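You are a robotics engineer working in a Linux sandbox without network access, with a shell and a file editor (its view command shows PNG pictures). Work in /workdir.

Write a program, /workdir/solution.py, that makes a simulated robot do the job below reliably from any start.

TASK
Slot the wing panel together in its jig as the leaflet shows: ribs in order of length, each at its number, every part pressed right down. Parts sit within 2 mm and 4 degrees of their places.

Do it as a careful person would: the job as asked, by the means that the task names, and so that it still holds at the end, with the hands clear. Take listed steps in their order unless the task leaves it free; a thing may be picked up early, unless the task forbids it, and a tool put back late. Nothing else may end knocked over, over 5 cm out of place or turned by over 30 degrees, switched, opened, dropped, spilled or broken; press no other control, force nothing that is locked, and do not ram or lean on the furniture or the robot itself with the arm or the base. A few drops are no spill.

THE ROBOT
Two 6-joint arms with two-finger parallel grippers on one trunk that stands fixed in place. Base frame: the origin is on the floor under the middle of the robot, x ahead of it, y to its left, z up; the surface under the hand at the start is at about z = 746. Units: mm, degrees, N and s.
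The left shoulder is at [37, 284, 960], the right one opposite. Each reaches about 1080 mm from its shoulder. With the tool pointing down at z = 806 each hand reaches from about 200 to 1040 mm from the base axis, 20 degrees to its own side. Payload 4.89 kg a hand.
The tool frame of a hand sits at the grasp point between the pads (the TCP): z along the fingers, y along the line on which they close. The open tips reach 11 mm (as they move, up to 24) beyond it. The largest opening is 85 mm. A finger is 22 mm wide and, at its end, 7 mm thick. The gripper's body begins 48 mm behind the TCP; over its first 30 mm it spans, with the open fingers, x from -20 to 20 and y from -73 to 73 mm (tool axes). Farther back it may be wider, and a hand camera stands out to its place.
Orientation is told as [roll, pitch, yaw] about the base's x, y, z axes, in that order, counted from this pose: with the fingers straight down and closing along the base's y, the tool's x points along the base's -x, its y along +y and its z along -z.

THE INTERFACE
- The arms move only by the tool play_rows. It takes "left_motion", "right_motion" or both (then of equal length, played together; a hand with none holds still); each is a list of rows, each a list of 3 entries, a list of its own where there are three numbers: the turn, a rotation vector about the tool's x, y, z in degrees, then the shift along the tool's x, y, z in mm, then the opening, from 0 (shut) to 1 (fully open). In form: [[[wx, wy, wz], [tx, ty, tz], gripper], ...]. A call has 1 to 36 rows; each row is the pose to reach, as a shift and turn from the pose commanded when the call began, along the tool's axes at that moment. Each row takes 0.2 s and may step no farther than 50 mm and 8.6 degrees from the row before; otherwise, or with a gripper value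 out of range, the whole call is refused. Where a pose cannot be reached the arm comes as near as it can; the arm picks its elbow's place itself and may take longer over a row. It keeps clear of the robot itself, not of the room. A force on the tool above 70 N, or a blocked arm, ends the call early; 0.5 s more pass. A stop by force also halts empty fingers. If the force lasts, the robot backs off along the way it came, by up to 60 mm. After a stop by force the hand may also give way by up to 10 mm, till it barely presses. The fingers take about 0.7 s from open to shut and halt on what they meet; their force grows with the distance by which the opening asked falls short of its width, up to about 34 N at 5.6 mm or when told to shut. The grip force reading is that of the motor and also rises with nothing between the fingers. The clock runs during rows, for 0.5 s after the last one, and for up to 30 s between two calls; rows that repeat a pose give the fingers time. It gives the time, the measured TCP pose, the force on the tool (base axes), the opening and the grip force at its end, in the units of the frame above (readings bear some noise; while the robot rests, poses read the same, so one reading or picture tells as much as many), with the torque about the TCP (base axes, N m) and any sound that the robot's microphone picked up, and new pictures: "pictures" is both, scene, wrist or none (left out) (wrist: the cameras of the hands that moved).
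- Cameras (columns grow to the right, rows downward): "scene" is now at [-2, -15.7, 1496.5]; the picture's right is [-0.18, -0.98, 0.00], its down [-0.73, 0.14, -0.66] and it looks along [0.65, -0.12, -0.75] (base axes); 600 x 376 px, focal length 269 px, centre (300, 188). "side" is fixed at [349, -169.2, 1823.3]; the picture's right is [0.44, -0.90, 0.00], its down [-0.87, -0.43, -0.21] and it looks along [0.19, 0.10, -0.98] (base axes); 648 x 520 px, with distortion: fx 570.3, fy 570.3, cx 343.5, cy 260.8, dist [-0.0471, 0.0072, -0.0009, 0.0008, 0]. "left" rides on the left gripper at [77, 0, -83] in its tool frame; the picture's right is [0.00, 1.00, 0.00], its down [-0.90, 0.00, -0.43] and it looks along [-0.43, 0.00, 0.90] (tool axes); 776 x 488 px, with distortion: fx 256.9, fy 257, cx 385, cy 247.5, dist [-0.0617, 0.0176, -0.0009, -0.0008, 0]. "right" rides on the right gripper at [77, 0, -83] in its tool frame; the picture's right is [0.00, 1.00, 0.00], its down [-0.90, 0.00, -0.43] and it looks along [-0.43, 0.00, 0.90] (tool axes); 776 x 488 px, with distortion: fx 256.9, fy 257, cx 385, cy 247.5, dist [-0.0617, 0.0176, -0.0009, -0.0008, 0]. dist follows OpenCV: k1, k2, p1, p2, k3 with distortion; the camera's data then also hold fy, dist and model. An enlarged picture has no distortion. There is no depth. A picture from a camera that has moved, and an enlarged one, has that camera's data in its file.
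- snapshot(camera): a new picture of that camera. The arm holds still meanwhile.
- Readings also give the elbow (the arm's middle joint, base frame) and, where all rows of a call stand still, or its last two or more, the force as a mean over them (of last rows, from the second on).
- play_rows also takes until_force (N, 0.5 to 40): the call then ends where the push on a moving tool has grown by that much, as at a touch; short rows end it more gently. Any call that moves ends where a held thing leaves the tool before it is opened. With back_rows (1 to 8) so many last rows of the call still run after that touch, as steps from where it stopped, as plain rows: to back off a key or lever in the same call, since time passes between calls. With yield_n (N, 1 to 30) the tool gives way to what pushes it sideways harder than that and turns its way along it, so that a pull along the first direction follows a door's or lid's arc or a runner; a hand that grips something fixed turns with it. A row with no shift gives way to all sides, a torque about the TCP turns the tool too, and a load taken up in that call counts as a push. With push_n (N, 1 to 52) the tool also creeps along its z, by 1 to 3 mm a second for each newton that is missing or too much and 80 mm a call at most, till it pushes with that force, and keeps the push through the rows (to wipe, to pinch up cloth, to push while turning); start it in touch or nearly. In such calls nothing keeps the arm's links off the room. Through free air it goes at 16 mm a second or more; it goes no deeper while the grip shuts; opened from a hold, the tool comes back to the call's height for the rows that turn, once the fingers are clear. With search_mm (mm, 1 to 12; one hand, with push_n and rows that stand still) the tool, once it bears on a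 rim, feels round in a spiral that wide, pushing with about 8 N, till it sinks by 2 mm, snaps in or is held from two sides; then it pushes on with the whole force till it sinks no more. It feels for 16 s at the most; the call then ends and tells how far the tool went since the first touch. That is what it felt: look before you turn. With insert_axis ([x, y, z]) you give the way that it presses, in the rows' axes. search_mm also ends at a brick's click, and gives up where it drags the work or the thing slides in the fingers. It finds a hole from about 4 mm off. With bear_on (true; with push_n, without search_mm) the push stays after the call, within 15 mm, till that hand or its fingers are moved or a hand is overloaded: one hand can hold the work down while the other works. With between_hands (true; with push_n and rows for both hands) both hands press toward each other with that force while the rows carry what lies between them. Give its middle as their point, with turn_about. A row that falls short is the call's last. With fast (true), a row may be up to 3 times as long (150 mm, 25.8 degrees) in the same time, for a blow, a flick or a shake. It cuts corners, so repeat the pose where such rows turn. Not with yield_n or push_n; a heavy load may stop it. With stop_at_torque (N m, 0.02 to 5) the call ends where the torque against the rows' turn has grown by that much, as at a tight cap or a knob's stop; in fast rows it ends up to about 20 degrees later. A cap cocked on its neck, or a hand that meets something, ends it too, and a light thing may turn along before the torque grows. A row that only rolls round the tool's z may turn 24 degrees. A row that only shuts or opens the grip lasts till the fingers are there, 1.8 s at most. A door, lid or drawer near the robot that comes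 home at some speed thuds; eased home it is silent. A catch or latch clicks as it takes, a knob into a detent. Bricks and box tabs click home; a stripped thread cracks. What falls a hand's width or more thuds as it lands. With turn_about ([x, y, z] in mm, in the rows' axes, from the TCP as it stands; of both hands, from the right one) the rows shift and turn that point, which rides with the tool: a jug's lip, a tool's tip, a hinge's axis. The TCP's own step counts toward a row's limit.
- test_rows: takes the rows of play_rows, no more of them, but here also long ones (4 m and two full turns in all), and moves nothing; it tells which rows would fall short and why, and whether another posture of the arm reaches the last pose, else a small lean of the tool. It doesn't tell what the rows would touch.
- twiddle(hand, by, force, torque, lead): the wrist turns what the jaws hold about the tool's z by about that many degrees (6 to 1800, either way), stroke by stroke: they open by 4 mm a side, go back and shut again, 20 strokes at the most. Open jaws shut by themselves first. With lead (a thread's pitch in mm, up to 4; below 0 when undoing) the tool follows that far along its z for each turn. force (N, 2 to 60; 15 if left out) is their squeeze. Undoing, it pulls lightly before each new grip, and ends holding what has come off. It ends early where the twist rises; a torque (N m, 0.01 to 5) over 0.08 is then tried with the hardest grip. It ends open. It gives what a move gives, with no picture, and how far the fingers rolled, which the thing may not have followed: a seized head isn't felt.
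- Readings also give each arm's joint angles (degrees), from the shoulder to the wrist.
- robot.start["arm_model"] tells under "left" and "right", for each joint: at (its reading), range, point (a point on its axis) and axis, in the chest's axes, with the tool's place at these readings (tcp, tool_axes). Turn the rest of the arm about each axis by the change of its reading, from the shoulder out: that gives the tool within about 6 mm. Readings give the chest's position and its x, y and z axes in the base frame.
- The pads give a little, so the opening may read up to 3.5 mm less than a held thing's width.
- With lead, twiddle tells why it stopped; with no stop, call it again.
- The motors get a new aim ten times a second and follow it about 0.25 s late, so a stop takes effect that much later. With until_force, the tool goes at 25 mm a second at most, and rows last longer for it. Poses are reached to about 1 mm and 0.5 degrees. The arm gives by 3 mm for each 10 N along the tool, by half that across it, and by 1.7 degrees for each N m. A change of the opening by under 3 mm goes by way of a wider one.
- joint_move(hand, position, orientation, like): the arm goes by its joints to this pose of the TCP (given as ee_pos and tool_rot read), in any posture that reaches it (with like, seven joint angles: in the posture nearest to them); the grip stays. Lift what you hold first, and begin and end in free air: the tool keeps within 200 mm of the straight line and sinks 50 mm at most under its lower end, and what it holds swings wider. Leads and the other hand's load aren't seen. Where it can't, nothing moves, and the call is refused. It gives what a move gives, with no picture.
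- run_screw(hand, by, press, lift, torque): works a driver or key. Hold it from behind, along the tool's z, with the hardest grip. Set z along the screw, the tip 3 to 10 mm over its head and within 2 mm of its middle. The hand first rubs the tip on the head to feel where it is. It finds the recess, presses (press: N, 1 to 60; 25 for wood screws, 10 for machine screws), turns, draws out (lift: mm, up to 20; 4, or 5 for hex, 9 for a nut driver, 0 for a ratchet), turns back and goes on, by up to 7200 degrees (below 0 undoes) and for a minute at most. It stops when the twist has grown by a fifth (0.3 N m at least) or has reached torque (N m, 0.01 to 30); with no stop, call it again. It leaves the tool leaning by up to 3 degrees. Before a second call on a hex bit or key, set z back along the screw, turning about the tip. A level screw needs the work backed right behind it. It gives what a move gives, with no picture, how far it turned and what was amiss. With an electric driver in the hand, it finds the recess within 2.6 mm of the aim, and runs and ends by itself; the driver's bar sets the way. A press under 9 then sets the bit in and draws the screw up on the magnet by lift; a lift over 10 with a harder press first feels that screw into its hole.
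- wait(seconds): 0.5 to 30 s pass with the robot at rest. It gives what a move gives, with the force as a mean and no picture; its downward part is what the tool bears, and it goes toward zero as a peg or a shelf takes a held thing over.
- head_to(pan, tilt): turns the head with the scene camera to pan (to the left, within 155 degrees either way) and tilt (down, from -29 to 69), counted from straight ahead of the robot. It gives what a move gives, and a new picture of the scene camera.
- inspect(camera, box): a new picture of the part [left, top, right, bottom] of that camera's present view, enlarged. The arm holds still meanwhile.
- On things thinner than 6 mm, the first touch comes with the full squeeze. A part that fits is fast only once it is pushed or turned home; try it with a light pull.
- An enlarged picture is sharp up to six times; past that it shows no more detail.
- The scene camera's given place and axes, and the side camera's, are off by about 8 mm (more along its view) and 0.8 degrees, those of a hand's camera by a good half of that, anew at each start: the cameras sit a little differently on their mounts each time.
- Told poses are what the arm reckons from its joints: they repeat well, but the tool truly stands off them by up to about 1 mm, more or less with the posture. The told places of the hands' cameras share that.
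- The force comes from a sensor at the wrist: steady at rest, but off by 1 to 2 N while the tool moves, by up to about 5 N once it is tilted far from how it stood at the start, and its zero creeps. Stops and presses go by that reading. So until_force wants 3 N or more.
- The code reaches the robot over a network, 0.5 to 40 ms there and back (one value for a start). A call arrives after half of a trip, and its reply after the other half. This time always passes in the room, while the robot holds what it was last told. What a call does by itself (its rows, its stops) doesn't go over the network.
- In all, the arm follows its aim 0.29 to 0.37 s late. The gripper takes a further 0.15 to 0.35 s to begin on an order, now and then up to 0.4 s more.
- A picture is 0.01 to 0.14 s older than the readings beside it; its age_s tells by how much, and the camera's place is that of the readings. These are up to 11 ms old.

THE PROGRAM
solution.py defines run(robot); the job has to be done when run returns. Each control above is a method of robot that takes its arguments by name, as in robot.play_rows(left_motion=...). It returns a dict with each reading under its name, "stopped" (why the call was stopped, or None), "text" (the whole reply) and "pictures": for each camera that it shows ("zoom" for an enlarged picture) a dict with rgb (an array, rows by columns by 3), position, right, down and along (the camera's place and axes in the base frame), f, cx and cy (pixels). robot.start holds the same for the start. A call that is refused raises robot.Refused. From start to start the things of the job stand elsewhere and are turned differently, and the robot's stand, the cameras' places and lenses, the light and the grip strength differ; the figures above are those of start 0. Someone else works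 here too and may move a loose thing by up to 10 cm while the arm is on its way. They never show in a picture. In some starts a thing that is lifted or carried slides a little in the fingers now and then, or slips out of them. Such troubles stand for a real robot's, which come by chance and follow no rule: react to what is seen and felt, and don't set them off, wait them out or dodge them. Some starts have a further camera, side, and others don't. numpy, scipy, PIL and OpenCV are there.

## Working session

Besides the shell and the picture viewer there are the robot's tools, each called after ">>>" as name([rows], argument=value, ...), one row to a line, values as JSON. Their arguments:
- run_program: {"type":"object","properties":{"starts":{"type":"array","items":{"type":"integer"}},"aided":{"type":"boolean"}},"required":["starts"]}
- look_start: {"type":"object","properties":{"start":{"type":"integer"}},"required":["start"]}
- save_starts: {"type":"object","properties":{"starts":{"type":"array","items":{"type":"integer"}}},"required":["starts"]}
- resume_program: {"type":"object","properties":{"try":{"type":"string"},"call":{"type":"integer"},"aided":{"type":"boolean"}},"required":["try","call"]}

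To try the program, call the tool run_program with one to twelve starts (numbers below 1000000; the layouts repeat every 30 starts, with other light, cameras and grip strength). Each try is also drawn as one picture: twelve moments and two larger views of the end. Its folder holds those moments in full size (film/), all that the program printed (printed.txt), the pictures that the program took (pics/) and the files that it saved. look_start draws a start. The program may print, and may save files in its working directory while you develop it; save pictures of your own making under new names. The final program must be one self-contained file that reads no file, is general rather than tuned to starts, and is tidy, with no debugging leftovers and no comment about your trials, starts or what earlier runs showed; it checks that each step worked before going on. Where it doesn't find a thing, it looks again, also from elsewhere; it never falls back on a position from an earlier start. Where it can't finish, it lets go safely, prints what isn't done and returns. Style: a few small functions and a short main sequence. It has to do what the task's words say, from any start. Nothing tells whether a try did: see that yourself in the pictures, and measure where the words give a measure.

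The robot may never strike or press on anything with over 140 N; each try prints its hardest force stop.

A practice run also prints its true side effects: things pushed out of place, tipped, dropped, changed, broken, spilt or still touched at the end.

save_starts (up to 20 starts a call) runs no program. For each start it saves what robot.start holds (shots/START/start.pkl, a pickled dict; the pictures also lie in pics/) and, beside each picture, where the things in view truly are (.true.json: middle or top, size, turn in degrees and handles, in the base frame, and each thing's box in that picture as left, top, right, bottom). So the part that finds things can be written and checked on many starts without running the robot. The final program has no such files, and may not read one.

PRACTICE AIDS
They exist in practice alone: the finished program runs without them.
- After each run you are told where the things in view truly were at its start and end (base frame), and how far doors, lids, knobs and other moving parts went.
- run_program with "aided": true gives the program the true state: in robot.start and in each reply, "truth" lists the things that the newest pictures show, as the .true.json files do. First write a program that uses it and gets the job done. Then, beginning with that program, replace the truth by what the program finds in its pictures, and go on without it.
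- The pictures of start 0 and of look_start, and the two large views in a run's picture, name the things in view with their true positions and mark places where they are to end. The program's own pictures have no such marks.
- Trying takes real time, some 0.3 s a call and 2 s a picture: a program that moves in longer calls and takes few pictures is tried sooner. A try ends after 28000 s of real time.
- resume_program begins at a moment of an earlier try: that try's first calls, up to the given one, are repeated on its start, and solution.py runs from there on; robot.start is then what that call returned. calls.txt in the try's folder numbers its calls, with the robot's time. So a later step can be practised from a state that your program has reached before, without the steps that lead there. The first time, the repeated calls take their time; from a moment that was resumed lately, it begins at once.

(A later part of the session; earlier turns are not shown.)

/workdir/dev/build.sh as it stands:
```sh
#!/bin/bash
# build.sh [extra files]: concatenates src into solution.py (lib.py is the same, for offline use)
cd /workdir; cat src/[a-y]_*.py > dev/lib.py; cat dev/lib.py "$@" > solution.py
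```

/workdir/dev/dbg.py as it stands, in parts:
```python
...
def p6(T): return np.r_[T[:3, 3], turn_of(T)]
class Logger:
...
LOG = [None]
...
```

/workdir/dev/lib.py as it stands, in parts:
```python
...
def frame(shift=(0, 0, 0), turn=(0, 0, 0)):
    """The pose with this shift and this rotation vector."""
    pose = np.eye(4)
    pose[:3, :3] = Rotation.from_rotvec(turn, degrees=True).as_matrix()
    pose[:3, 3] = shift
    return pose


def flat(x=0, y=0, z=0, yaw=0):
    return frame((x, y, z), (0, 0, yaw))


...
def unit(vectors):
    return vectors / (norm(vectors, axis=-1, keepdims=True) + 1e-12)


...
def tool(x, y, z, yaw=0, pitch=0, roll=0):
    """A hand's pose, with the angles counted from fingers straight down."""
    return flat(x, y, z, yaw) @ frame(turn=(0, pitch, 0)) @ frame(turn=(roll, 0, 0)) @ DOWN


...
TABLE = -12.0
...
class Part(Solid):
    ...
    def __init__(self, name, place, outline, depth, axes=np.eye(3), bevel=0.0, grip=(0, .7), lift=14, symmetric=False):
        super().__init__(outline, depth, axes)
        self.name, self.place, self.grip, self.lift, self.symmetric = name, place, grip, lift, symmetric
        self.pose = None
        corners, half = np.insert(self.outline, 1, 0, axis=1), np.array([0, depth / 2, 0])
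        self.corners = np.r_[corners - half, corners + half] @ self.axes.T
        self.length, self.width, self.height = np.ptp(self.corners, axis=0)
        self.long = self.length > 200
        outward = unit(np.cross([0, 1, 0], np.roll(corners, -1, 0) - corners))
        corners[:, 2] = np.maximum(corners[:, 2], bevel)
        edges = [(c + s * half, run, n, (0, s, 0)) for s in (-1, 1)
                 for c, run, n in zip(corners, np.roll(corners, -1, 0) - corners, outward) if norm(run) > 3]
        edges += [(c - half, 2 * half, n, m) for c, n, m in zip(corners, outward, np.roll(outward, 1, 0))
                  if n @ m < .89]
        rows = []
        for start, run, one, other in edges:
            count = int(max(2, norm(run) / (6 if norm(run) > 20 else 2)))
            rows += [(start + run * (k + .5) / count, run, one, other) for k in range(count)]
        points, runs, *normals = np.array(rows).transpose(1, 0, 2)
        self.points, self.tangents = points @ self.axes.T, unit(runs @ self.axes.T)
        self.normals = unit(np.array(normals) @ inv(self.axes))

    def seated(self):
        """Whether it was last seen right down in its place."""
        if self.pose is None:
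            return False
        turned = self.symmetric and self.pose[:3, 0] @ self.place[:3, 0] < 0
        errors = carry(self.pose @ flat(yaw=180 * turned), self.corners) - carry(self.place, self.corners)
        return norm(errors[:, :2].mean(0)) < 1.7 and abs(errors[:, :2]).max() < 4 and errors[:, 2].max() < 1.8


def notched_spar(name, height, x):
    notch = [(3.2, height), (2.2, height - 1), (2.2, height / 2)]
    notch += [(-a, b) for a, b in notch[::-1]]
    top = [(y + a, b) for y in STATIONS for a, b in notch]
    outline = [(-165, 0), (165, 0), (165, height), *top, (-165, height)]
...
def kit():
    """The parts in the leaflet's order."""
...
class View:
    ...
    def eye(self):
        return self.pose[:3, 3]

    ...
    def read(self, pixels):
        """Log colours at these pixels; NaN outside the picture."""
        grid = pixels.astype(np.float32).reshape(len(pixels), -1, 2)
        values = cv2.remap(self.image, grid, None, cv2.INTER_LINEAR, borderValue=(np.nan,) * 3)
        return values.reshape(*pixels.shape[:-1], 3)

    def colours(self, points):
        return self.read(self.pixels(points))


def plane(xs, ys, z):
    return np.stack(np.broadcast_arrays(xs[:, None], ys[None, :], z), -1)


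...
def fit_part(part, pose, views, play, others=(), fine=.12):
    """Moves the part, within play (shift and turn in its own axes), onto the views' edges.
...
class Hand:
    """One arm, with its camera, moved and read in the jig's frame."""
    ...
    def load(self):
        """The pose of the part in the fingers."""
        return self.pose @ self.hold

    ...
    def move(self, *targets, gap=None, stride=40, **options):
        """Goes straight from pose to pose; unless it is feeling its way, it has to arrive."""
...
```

```bash
cd /workdir; cat > src/f_find.py <<'EOF'
# ---------------------------------------------------------------- finding the parts

CORNER = np.array([-260, -620, TABLE - 3])
CELL = np.array([1.25, 1.25, 2.5])
CELLS = np.array([544, 992, 28])
RANDOM = np.random.default_rng(0)


def wooden(red, green, blue):
    return (green - blue - abs(red - green) / 2 + np.clip(green + .6, 0, .3) / 6 - .09) / .1


def black(red, green, blue):
    tint = abs(red - green) + np.maximum(green - blue, 0)
    return np.minimum((-green - .4) / .3, (.17 + np.maximum(-green - 1.2, 0) / 4 - tint) / .08)


def hull(views, colour):
    """How well the views agree that each cell over the bench has this colour."""
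    xs, ys, zs = (start + step * np.arange(count) for start, step, count in zip(CORNER, CELL, CELLS))
    total, count = np.zeros((2, len(zs), len(xs), len(ys)), np.float32)
    for view in views:
        picture = cv2.GaussianBlur(view.colours(plane(xs, ys, 0)), (3, 3), .6) - view.white
        like = np.clip(colour(*np.moveaxis(picture, 2, 0)), 0, 1)
        row, col, _ = (view.eye - CORNER) / CELL
        for k, scale in enumerate(1 - zs / view.eye[2]):
            shrink = np.array([[scale, 0, col * (1 - scale)], [0, scale, row * (1 - scale)]])
            layer = cv2.warpAffine(like, shrink, like.shape[::-1], borderValue=np.nan)
            total[k] += np.nan_to_num(layer)
            count[k] += np.isfinite(layer)
    return np.moveaxis(total / (count + .3), 0, 2) ** 2


def rotations(states):
    return Rotation.from_euler("xyz", states[:, 3:], degrees=True).as_matrix()


def filling(part, cells, states):
    """How well the part fills the hull, to both ends and no further, in each state (shift, angles)."""
    turns = rotations(states).astype(np.float32)
    index = (turns @ part.probes.T.astype(np.float32) + (states[:, :3] - CORNER + CELL / 2)[..., None]) / CELL[:, None]
    return cells[tuple(np.clip(index.astype(int), 0, CELLS[:, None] - 1).transpose(1, 0, 2))] @ part.weights


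def seeds(part, cells, count, fallen):
    """Random states that lay the part along a streak of the hull."""
    plan = cells.max(2)
    dx, dy = np.gradient(plan)
    heading = np.arctan2(*(cv2.GaussianBlur(a, (0, 0), 6) for a in (2 * dx * dy, dx * dx - dy * dy))) * 90 / np.pi + 90
    rows, cols = RANDOM.choice(np.argwhere(plan > .4), count).T
    states = np.zeros((count, 6))
    states[:, 5] = heading[rows, cols] + RANDOM.choice([0, 180], count) + RANDOM.normal(0, 1 + 3 * fallen, count)
    if fallen:
        states[:, 3] = np.where(RANDOM.random(count) < .5, RANDOM.choice([0, 90, 180, -90], count), RANDOM.uniform(-180, 180, count))
        states[:, 4] = RANDOM.normal(0, 900 / part.length, count) * RANDOM.integers(0, 2, count)
    turns = rotations(states)
    states[:, :3] = CORNER + CELL * np.c_[rows, cols, cells[rows, cols].argmax(1)]
    states[:, :3] -= (turns @ RANDOM.choice(part.probes[part.weights > 0], count)[..., None])[..., 0]
    if not fallen:
        states[:, 2] = RANDOM.choice([0, TABLE], count)
    return states


def guesses(part, cells, fallen=False):
    """The likeliest poses of the part in the hull, best first, with their scores."""
    states = seeds(part, cells, 20000 * (1 + 4 * fallen), fallen)
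    lever = 115 / part.length
    for spread, keep in ((4, 600), (3, 300), (2, 150), (1.5, 80), (1, 50), (.6, 30), (0, 12)):
        scores = filling(part, cells, states)
        order = np.argsort(-scores)
        kinds = np.floor((states[order] + (0, 0, 6, 45, 0, 45)) / (14, 7, 12, 90, 999, 90))
        best = order[np.sort(np.unique(kinds, axis=0, return_index=True)[1])[:keep]]
        states, scores = states[best], scores[best]
        if spread:
            steps = RANDOM.normal(0, spread, (keep, 24, 6))[:len(states)] * (3, .5, fallen * .7, fallen * 4, fallen * lever, lever)
            steps *= RANDOM.random(steps.shape) < .5
            steps[:, 0] = 0
            steps[..., :3] = steps[..., :3] @ Rotation.from_euler("z", states[:, 5], degrees=True).inv().as_matrix()
            states = (states[:, None] + steps).reshape(-1, 6)
    return [(score, frame(state[:3], Rotation.from_matrix(turn).as_rotvec(degrees=True)))
            for score, state, turn in zip(scores, states, rotations(states))]
EOF
python - <<'EOF'
p='src/b_kit.py'; s=open(p).read()
s=s.replace('''        self.normals = unit(np.array(normals) @ inv(self.axes))
''','''        self.normals = unit(np.array(normals) @ inv(self.axes))
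        self.probes, self.weights = self.probe_points()

    def probe_points(self):
        """Points just inside (weight above 0) and just outside the part, along it and at its ends."""
        lengthwise = np.flatnonzero(abs(self.tangents[:, 0]) > .8)
        chosen = lengthwise[np.linspace(0, len(lengthwise) - 1, 37).astype(int)]
        one, other = self.normals[:, chosen]
        inside = self.points[chosen] - (one + other) * 1.3
        ends = np.array([[(self.corners[:, 0] * s).max() * s, 0, 5] for s in (-1, 1)]) * 1.0
        out = np.array([[-1, 0, 0], [1, 0, 0]]) * 3
        ends -= out / 3 * abs(self.axes[0, 0] if self.axes[0, 0] != 1 else 0) * 7.8
        groups = [(inside, 1), (inside + 5 * one, -.5), (inside + 5 * other, -.5), (ends - out, .4), (ends + out, -.4)]
        return np.concatenate([p for p, _ in groups]), np.concatenate([[w / len(p)] * len(p) for p, w in groups])
''')
open(p,'w').write(s)
EOF
dev/build.sh dev/dbg.py dev/base3.py; cd dev; cat > t8.py <<'EOF'
exec(open('/workdir/dev/lib.py').read()); exec(open('/workdir/dev/dbg.py').read())
import sys
def survey_of(run,k):
    e=[e for e in load('../runs/'+run) if e['tag']=='survey'][int(k)]
    for vs in (e['views'][:4],e['views'][4:]):
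        w=np.nanmedian(vs[0].colours(plane(np.arange(0,200,5.),np.arange(-150,150,5.),0)).reshape(-1,3),0)
        for v in vs: v.white=w
    return e
if __name__=='__main__':
  e=survey_of(*sys.argv[1:3]); t=time.time()
  H={f:hull(e['views'],f) for f in (wooden,black)}; print(time.time()-t)
  for part in kit():
    T=e['truth'][part.name][0]; t=time.time()
    G=guesses(part,H[black if part.name=='top spar' else wooden])
    print(part.name,'%.1fs'%(time.time()-t),' | '.join('%.2f %s'%(s,np.round(p6(inv(T)@p)[[0,1,2,5]]).astype(int)) for s,p in G[:4]))
EOF
python t8.py 020_start27 0;  python t8.py 019_start25 0
```

```text
1.0577571392059326
main spar 0.3s 0.79 [  -1   -1    0 -180] | 0.79 [  -1   -1    0 -180] | 0.76 [   0   -1    0 -180] | 0.75 [  72 -185    0  -25]
rear spar 0.2s 0.89 [ -3   0   0 180] | 0.89 [-1  0  0  0] | 0.82 [  1   0   0 179] | 0.80 [ 141 -136    0   25]
leading edge 0.2s 0.74 [  19 -226   12  -10] | 0.74 [  20 -226   12  170] | 0.71 [  19 -227   12  170] | 0.70 [ 2  1  0 -1]
trailing edge 0.2s 0.83 [ 0 -1  0  0] | 0.76 [   0   -1    0 -179] | 0.75 [   0    1    0 -180] | 0.74 [ 1 -2  0  0]
rib 1 0.3s 0.73 [0 1 0 0] | 0.71 [-1  0  0  0] | 0.71 [ 1  1  0 -1] | 0.69 [1 0 0 0]
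rib 2 0.3s 0.82 [-1  1  0  0] | 0.82 [-1  1  0 -1] | 0.80 [0 0 0 0] | 0.80 [0 0 0 0]
rib 3 0.2s 0.74 [1 1 0 0] | 0.74 [1 1 0 0] | 0.74 [1 1 0 0] | 0.73 [1 1 0 0]
rib 4 0.2s 0.69 [  -2 -215    0    0] | 0.68 [0 0 0 0] | 0.68 [0 0 0 0] | 0.68 [0 0 0 1]
rib 5 0.3s 0.87 [0 1 0 0] | 0.87 [0 1 0 0] | 0.86 [ 0  1  0 -1] | 0.86 [ 0  1  0 -1]
rib 6 0.2s 0.74 [-1  1  0 -1] | 0.73 [-1  1  0  0] | 0.73 [ 1  1  0 -1] | 0.72 [ 0  1  0 -1]
rib 7 0.2s 0.78 [-1  1  0  0] | 0.78 [-1  1  0  0] | 0.77 [1 1 0 0] | 0.76 [0 1 0 0]
rib 8 0.2s 0.70 [  27 -188    0   -1] | 0.70 [  27 -188    0   -1] | 0.69 [  28 -188    0   -1] | 0.69 [ 15   0   0 179]
rib 9 0.2s 0.81 [-1  1  0  0] | 0.79 [-1  1  0  0] | 0.78 [0 1 0 0] | 0.78 [-1  2  0  0]
top spar 0.2s 0.59 [ 1 -1  0  0] | 0.57 [ 2 -3  0  0] | 0.53 [ 4 -2  0  0] | 0.53 [ 4 -2  0  0]
1.0385003089904785
main spar 0.3s 0.78 [   1    1   -1 -180] | 0.78 [   0    1   -1 -180] | 0.77 [   0    0   -1 -180] | 0.77 [ 1 31 -1  0]
rear spar 0.2s 0.75 [   0    0   -1 -180] | 0.74 [   1  -30   -1 -180] | 0.74 [   1  -30   -1 -180] | 0.74 [ 0  1 -1  0]
leading edge 0.3s 0.77 [-1  1 -1  0] | 0.71 [-14   1  -1   0] | 0.70 [ -51 -703  -13  103] | 0.70 [-12   1  -1   0]
trailing edge 0.3s 0.79 [ 0  1 -1  1] | 0.77 [ 0 -1 -1  1] | 0.72 [  -1    1   -1 -179] | 0.71 [  -1    0   -1 -179]
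rib 1 0.3s 0.74 [ 1  0 -1  0] | 0.73 [ 1  0 -1  0] | 0.72 [ 0  0 -1  0] | 0.72 [ 0  0 -1 -1]
rib 2 0.3s 0.82 [ 1  0 -1 -1] | 0.81 [ 0  0 -1 -1] | 0.81 [-1  0 -1  0] | 0.79 [-1  0 -1 -1]
rib 3 0.3s 0.80 [ 0  0 -1  0] | 0.79 [ 1  1 -1 -1] | 0.78 [ 0  0 -1  0] | 0.78 [ 1  0 -1 -1]
rib 4 0.3s 0.71 [ 0 -1 -1  0] | 0.70 [ 0 -2 -1  0] | 0.70 [  -1 -216   -1    0] | 0.70 [-1 -2 -1  0]
rib 5 0.2s 0.84 [ 0  0 -1  0] | 0.84 [ 0  0 -1  0] | 0.82 [ 0 -1 -1 -1] | 0.82 [ 1 -1 -1 -1]
rib 6 0.3s 0.78 [ 1  0 -1  1] | 0.78 [ 0  0 -1  0] | 0.77 [-1  0 -1  0] | 0.77 [-1  0 -1  1]
rib 7 0.3s 0.81 [ 0 -1 -1  0] | 0.81 [ 0  0 -1  0] | 0.80 [ 1  0 -1 -1] | 0.80 [ 0  0 -1 -1]
rib 8 0.3s 0.76 [ 15  -1  -1 179] | 0.75 [-1 -1 -1  0] | 0.74 [-1  0 -1  1] | 0.74 [ 0 -1 -1  0]
rib 9 0.3s 0.81 [ 0  0 -1  0] | 0.80 [ 1  0 -1  0] | 0.80 [ 0  0 -1  0] | 0.79 [ 0  0 -1 -1]
top spar 0.3s 0.51 [62  1 -1  1] | 0.48 [55  2 -1  0] | 0.47 [65  0 -1  1] | 0.47 [ 5  0 -1  0]
```

```bash
cd /workdir; python - <<'EOF'
p='src/f_find.py'; s=open(p).read()
a=s.index("    lever = 115 / part.length\n    for spread")
s=s[:a]+'''    lever = 115 / part.length
    scale = np.array([3, .5, fallen * .7, fallen * 4, fallen * lever, lever])
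    for spread, keep in ((4, 600), (3, 300), (2, 200), (1.5, 120), (1, 80), (.6, 60)):
        order = np.argsort(-filling(part, cells, states))
        kinds = np.floor((states[order] + (0, 0, 6, 45, 0, 45)) / (14, 7, 12, 90, 999, 90))
        states = states[order[np.sort(np.unique(kinds, axis=0, return_index=True)[1])[:keep]]]
        steps = RANDOM.normal(0, spread, (len(states), 24, 6)) * scale * RANDOM.integers(0, 2, (len(states), 24, 6))
        steps[:, 0] = 0
        steps[..., :3] = steps[..., :3] @ Rotation.from_euler("z", -states[:, 5:], degrees=True).as_matrix()
        states = (states[:, None] + steps).reshape(-1, 6)
    found, scores = [], filling(part, cells, states)
    while len(found) < 6 and scores.max() > .3:
        k = scores.argmax()
        pose = frame(states[k, :3])
        pose[:3, :3] = rotations(states[k:k + 1])[0]
        found.append((scores[k], pose))
        apart = abs(states - states[k])
        apart[:, 3:] = abs((apart[:, 3:] + 180) % 360 - 180)
        if part.symmetric:
            apart[:, 5] = np.minimum(apart[:, 5], 180 - apart[:, 5])
        scores[(norm(apart[:, :2], axis=1) < 12) & (apart[:, 2:] < (6, 30, 6, 30)).all(1)] = 0
    return found
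'''
open(p,'w').write(s)
EOF
dev/build.sh dev/dbg.py dev/base3.py; cd dev; cat > t9.py <<'EOF'
__name__='x'; exec(open('/workdir/dev/t8.py').read())
for run in sys.argv[1:]:
  e=survey_of(run,0); t=time.time()
  H={f:hull(e['views'],f) for f in (wooden,black)}
  for part in kit():
    T=e['truth'][part.name][0]; t=time.time()
    G=guesses(part,H[black if part.name=='top spar' else wooden]); R=[]
    for s,p in G:
        p,a,b=fit_part(part,p,e['views'],(5,2,0,0,0,200/part.length),fine=.4)
        d=p6(inv(T)@p); ok=abs(d[:3]).max()<3.5 and (abs(d[5])<3 or part.symmetric)
        R.append((s+a+b/2,s,a,b,ok,np.round(d[[0,1,2,5]]).astype(int).tolist()))
    R.sort(reverse=True)
    print('%-9s'%part.name[:9],'%.1fs'%(time.time()-t),' | '.join('%.2f %.2f %.2f %s'%(s,a,b,'OK' if ok else d) for _,s,a,b,ok,d in R[:3]))
EOF
python t9.py 020_start27 019_start25
```

```text
main spar 3.9s 0.80 0.75 0.68 OK | 0.75 0.59 0.54 [72, -185, 0, -25] | 0.55 0.59 0.25 [-9, 0, 0, 180]
rear spar 3.7s 0.90 0.81 0.66 OK | 0.62 0.73 0.42 [-6, 0, 0, 180] | 0.79 0.38 0.56 [141, -137, 0, 25]
leading e 2.4s 0.71 0.68 0.85 OK | 0.62 0.56 0.93 [0, -4, 0, -179] | 0.71 0.54 0.59 [21, -225, 12, -10]
trailing  1.6s 0.83 0.74 0.92 OK | 0.76 0.55 0.90 [1, 0, 0, 180] | 0.61 0.59 0.52 [-60, 82, -12, -170]
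rib 1     1.6s 0.73 0.90 0.64 OK | 0.65 0.75 0.63 [0, -135, 0, 0] | 0.57 0.69 0.77 [0, 54, 0, 0]
rib 2     1.8s 0.82 0.90 0.73 OK | 0.61 0.81 0.62 [0, 136, 0, 0] | 0.60 0.80 0.42 [4, 136, 0, 0]
rib 3     1.7s 0.74 0.93 0.80 OK | 0.61 0.84 0.65 [0, -54, 0, 0] | 0.66 0.68 0.73 [0, -80, 0, 0]
rib 4     1.6s 0.69 0.97 0.86 OK | 0.68 0.73 0.73 [-1, -216, 0, 0] | 0.61 0.84 0.46 [4, -134, 0, 0]
rib 5     1.7s 0.87 0.86 0.80 OK | 0.58 0.71 0.65 [0, 54, 0, 0] | 0.66 0.73 0.37 [26, 27, 0, 0]
rib 6     1.7s 0.74 0.86 0.74 OK | 0.64 0.73 0.73 [-1, -135, 0, 0] | 0.67 0.77 0.50 [26, -53, 0, 0]
rib 7     1.7s 0.79 0.90 0.74 OK | 0.61 0.81 0.51 [36, 27, 0, 0] | 0.65 0.75 0.46 [44, -27, 0, 0]
rib 8     1.6s 0.66 0.90 0.76 OK | 0.71 0.69 0.36 [26, -189, 0, 1] | 0.69 0.61 0.48 [15, 0, 0, 179]
rib 9     1.5s 0.79 0.81 0.68 OK | 0.64 0.67 0.45 [17, -53, 0, 0] | 0.70 0.55 0.47 [7, 0, 0, -180]
top spar  1.9s 0.58 0.82 0.70 OK | 0.53 0.59 0.53 [1, -1, 0, -180] | 0.43 0.73 0.42 [-21, -1, 0, 0]
main spar 3.9s 0.79 0.76 0.71 OK | 0.76 0.56 0.61 [0, 32, -1, 0] | 0.57 0.59 0.38 [-5, 1, -1, 180]
rear spar 3.6s 0.76 0.82 0.71 OK | 0.74 0.48 0.63 [0, -28, -1, -180] | 0.51 0.70 0.58 [-37, 1, -1, 180]
leading e 2.2s 0.77 0.70 0.74 OK | 0.71 0.54 0.66 [-183, 230, -1, -167] | 0.71 0.67 0.33 [-12, 1, -1, 0]
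trailing  1.9s 0.79 0.80 0.82 OK | 0.72 0.51 0.85 [0, 1, -1, -180] | 0.48 0.75 0.02 [-22, 1, -1, 0]
rib 1     1.8s 0.73 0.89 0.73 OK | 0.66 0.81 0.67 [0, -136, -1, 0] | 0.60 0.67 0.82 [0, 53, -1, 0]
rib 2     1.7s 0.81 0.90 0.73 OK | 0.66 0.85 0.71 [0, 53, -1, 0] | 0.61 0.75 0.83 [0, 187, -1, 0]
rib 3     1.7s 0.80 0.94 0.80 OK | 0.62 0.91 0.82 [0, 134, -1, 0] | 0.61 0.83 0.68 [0, -55, -1, 0]
rib 4     1.5s 0.71 0.98 0.90 OK | 0.69 0.75 0.74 [0, -217, -1, 0] | 0.64 0.61 0.67 [0, -163, -1, 0]
rib 5     1.7s 0.86 0.86 0.82 OK | 0.66 0.81 0.66 [0, 134, -1, 0] | 0.66 0.66 0.66 [1, 53, -1, 0]
rib 6     1.5s 0.78 0.87 0.73 OK | 0.67 0.80 0.67 [0, -82, -1, 0] | 0.72 0.58 0.49 [34, -2, -1, 179]
rib 7     1.7s 0.82 0.87 0.75 OK | 0.75 0.65 0.56 [26, -1, -1, -180] | 0.66 0.69 0.63 [0, 53, -1, 0]
rib 8     1.5s 0.76 0.94 0.85 OK | 0.75 0.64 0.55 [16, -1, -1, -180] | 0.69 0.68 0.37 [26, -190, -1, 1]
rib 9     1.6s 0.81 0.85 0.70 OK | 0.77 0.63 0.52 [8, -1, -1, 180] | 0.68 0.62 0.55 [26, -55, -1, 179]
top spar  1.6s 0.46 0.80 1.00 OK | 0.47 0.66 0.40 [-62, 1, -1, 0] | 0.45 0.56 0.27 [113, 212, -13, -180]
```

```bash
cd /workdir
cat > dev/x1.py <<'EOF'
def run(robot):
    robot = LOG[0] = Logger(robot)
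    J = flat(540, -180, 752)
    r = robot.wait(seconds=.5); robot.start = r
    L, R = Hand(robot, 'left', J), Hand(robot, 'right', J)
    L.other, R.other = R, L
    def tryto(h, p, **k):
        try: h.move(p, **k)
        except Trouble as e: pass
        print(h.side, p6(inv(p) @ h.pose), [l[:170] for l in robot.last['text'].split('\n') if 'hand' in l][:2])
    for th in (45, 90):
        M = flat(-100, 30, 150)
        tryto(R, M @ tool(0, -150, 60, 0, 0, 0), gap=20)
        tryto(L, M @ tool(0, 150, 60, 0, 0, 0), gap=12)
        for off in (70, 55, 46, 38, 30):
            G = M @ tool(off, 0, 0, 0, 0, -th) @ frame((0, 0, -22))
            T = M @ tool(0, 0, 0, 0, 0, th) @ frame((0, 0, -24))
            tryto(R, T @ frame((0, 0, -70))); tryto(L, G); tryto(R, T, stride=10, until_force=8)
            if off == 46: robot.snapshot(camera='scene'); robot.snapshot(camera='right')
            print(th, off, robot.last['left_joint angles'], robot.last['right_joint angles'])
        tryto(R, T @ frame((0, 0, -70)))
EOF
dev/build.sh dev/dbg.py dev/x1.py
```

```text
(no output)
```

>>> resume_program(try="020_start0", call=21)

```text
start 0: the program ran to its end; ended at 136 s after 41 calls; force stops 0; side effects: none; picture: runs/022_start0/film.png
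truly, at the start (base frame, mm): wing rib middle [608.0, 263.0, 766.0], turned -90.0 degrees; wing rib middle [590.0, 236.0, 764.0], turned -90.0 degrees; wing rib middle [622.0, 209.0, 767.0], turned -90.0 degrees; wing rib middle [599.0, 182.0, 765.0], turned -90.0 degrees; wing rib middle [586.0, 155.0, 763.0], turned -90.0 degrees; wing rib middle [613.0, 128.0, 766.0], turned -90.0 degrees; wing rib middle [595.0, 101.0, 764.0], turned -90.0 degrees; wing rib middle [617.0, 74.0, 767.0], turned -90.0 degrees; wing rib middle [604.0, 47.0, 765.0], turned -90.0 degrees; main spar middle [660.0, -412.0, 761.0], turned 0.0 degrees; rear spar middle [599.0, -203.0, 758.0], turned -34.0 degrees; top spar middle [660.0, -474.0, 762.0], turned 0.0 degrees; leading edge strip middle [660.0, -507.0, 758.0], turned 0.0 degrees; trailing edge strip middle [660.0, -546.0, 756.0], turned 0.0 degrees; yellow video plug middle [678.0, 345.0, 746.0], turned -90.0 degrees; yellow video lead middle [586.0, 370.0, 743.0]
truly, at the end (base frame, mm): wing rib middle [617.0, 261.0, 766.0], turned -90.0 degrees; wing rib middle [599.0, 235.0, 764.0], turned -90.0 degrees; wing rib middle [623.0, 207.0, 767.0], turned -90.0 degrees; wing rib middle [599.0, 182.0, 765.0], turned -90.0 degrees; wing rib middle [586.0, 155.0, 763.0], turned -90.0 degrees; wing rib middle [613.0, 128.0, 766.0], turned -90.0 degrees; wing rib middle [595.0, 101.0, 764.0], turned -90.0 degrees; wing rib middle [617.0, 74.0, 767.0], turned -90.0 degrees; wing rib middle [604.0, 47.0, 765.0], turned -90.0 degrees; main spar middle [660.0, -412.0, 761.0], turned 0.0 degrees; rear spar middle [599.0, -203.0, 758.0], turned -34.0 degrees; top spar middle [660.0, -474.0, 762.0], turned 0.0 degrees; leading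 edge strip middle [660.0, -507.0, 758.0], turned 0.0 degrees; trailing edge strip middle [660.0, -546.0, 756.0], turned 0.0 degrees; leaflet middle [883.0, -56.0, 873.0], turned -86.0 degrees
16 N', 'stops so far: 2']
right [ 0.2 -0.1  0.  -0.2 -0.2  0.2] []
90 55 [19.8, 56.1, 0.0, 101.5, 235.9, 20.7, 78.4] [-20.1, 24.2, 0.0, 128.1, 61.7, 19.9, -90.4]
   [30 t=117.3] None ['the left forearm leant on something, up to 16 N', 'stops so far: 2']
right [-0.   0.2  0.3  0.3  0.1 -0.1] []
   [31 t=119.0] stopped in row 2 (left hand): the arm was blocked (forearm on something outside); the commanded pose is now the measured one ['the left forearm leant on something, up to 58 N', 'stops so far: 3']
left [-16.   -27.6   -3.3   -3.5   -0.53   1.08] ['stopped in row 2 (left hand): the arm was blocked (forearm on something outside); the commanded pose is now the measured one']
   [32 t=122.6] None ['stops so far: 3']
right [ 0.1  0.1 -0.7  0.3  0.1 -0.1] []
90 46 [20.0, 54.6, 0.0, 102.4, 237.1, 20.9, 79.7] [-20.1, 23.7, 0.0, 128.3, 62.8, 20.2, -89.4]
   [35 t=123.9] None ['stops so far: 3']
right [-0.1  0.   0.8 -0.2 -0.1  0.3] []
   [36 t=124.9] stopped in row 2 (left hand): the arm was blocked (forearm on something outside); the commanded pose is now the measured one ['the left forearm leant on something, up to 34 N', 'stops so far: 4']
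left [-15.7  -21.1   -2.8   -2.31  -0.63   1.29] ['stopped in row 2 (left hand): the arm was blocked (forearm on something outside); the commanded pose is now the measured one']
   [37 t=128.5] None ['the left forearm leant on something, up to 15 N', 'stops so far: 4']
right [ 0.2 -0.3 -0.2 -0.2 -0.1  0.2] []
90 38 [20.4, 56.1, 0.0, 102.0, 241.9, 21.2, 82.9] [-20.1, 24.1, 0.0, 128.2, 61.8, 20.0, -90.2]
   [38 t=129.8] None ['the left forearm leant on something, up to 14 N', 'stops so far: 4']
right [-0.   0.5  0.4  0.4 -0.  -0.1] []
   [39 t=131.5] stopped in row 2 (left hand): the arm was blocked (forearm on something outside); the commanded pose is now the measured one ['the left forearm leant on something, up to 68 N', 'hardest press of base, trunk or arm so far: 44 N', 'stops so far: 5']
left [-14.1  -34.1   -3.9   -1.41  -0.72   1.69] ['stopped in row 2 (left hand): the arm was blocked (forearm on something outside); the commanded pose is now the measured one']
   [40 t=135.1] None ['hardest press of base, trunk or arm so far: 44 N', 'stops so far: 5']
right [ 0.1  0.3  0.1  0.3  0.1 -0.1] []
90 30 [20.7, 54.7, 0.0, 103.3, 244.1, 21.5, 84.7] [-20.0, 23.6, 0.0, 128.4, 63.0, 20.1, -89.1]
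   [41 t=136.3] None ['hardest press of base, trunk or arm so far: 44 N', 'stops so far: 5']
right [ 0.1 -1.1 -0.2 -0.1 -0.2  0.2] []
```

```bash
cd /workdir && head -32 runs/022_start0/printed.txt | cut -c1-230; ls runs/022_start0/pics | grep png
```

```text
right [-0.6 -0.1  1.   0.  -0.2  0. ] []
left [ 0.2 -0.1 -0.7  0.3 -0.  -0.2] []
right [-0.1   0.07  0.59  0.1  -0.21  0.35] []
left [ 1.1   0.42  0.08 -0.4   0.14  0.14] []
right [ 0.7   0.35 -0.68  0.2   0.21 -0.07] []
45 70 [27.4, 29.8, 0.0, 105.9, 160.0, 51.3, 35.8] [-8.0, -1.1, 0.0, 136.6, 127.4, 45.7, -11.3]
right [-0.2  -0.49  0.17 -0.4   0.07 -0.07] []
left [-0.7   0.    0.5   0.1   0.21  0.07] []
right [-0.8   0.28  0.1   0.2  -0.14  0.  ] []
45 55 [27.9, 29.0, 0.0, 107.8, 161.8, 51.1, 36.7] [-7.9, -1.0, 0.0, 136.8, 128.3, 45.7, -10.9]
right [ 0.7  -0.21 -0.12 -0.1   0.07 -0.07] []
left [ 0.    0.35  0.01  0.1  -0.14 -0.28] []
right [-0.2  -0.21  0.45 -0.1   0.14 -0.14] []
45 46 [28.4, 28.4, 0.0, 109.3, 163.3, 51.5, 37.8] [-8.0, -0.8, 0.0, 136.7, 127.7, 45.5, -11.5]
right [ 0.8   0.57 -0.05  0.2  -0.42  0.  ] []
left [-0.3  -0.64 -0.27  0.2  -0.14  0.42] []
right [-0.4   0.35 -0.11  0.1   0.07  0.21] []
45 38 [28.8, 27.8, 0.0, 110.2, 164.0, 51.6, 37.7] [-7.9, -0.9, 0.0, 136.6, 127.8, 45.7, -10.9]
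right [ 0.1  -0.35  0.31 -0.    0.   -0.14] []
left [ 0.4   0.57  0.36 -0.3  -0.14 -0.28] []
right [-0.3   0.42 -0.61 -0.    0.   -0.14] []
45 30 [29.4, 27.2, 0.0, 111.1, 164.3, 52.3, 38.7] [-8.0, -1.1, 0.0, 136.7, 127.6, 45.6, -11.5]
right [ 0.4  -0.42  0.52 -0.3   0.07  0.21] []
right [-0.2 -0.3  0.   0.1 -0.1  0.1] []
left [ 0.   0.3 -0.9  0.   0.   0.2] []
right [-0.2 -0.2  0.1 -0.1 -0.2 -0.2] []
   [25 t=106.7] stopped in row 13 (left hand): the arm was blocked (forearm on something outside); the commanded pose is now the measured one ['the left forearm leant on something, up to 83 N', 'stops so far: 1']
left [ -0.2  -10.    -4.5   -4.8   -0.3    0.09] ['stopped in row 13 (left hand): the arm was blocked (forearm on something outside); the commanded pose is now the measured one']
   [26 t=110.3] None ['the left forearm leant on something, up to 13 N', 'stops so far: 1']
right [ 0.   0.5  0.2 -0.1 -0.1 -0.2] []
90 70 [19.7, 56.0, 0.0, 101.8, 234.0, 20.6, 77.0] [-20.0, 24.0, 0.0, 128.1, 61.7, 19.9, -90.5]
   [27 t=111.6] None ['the left forearm leant on something, up to 13 N', 'stops so far: 1']
030_zoom.png
047_scene.png
048_right.png
073_scene.png
074_right.png
```

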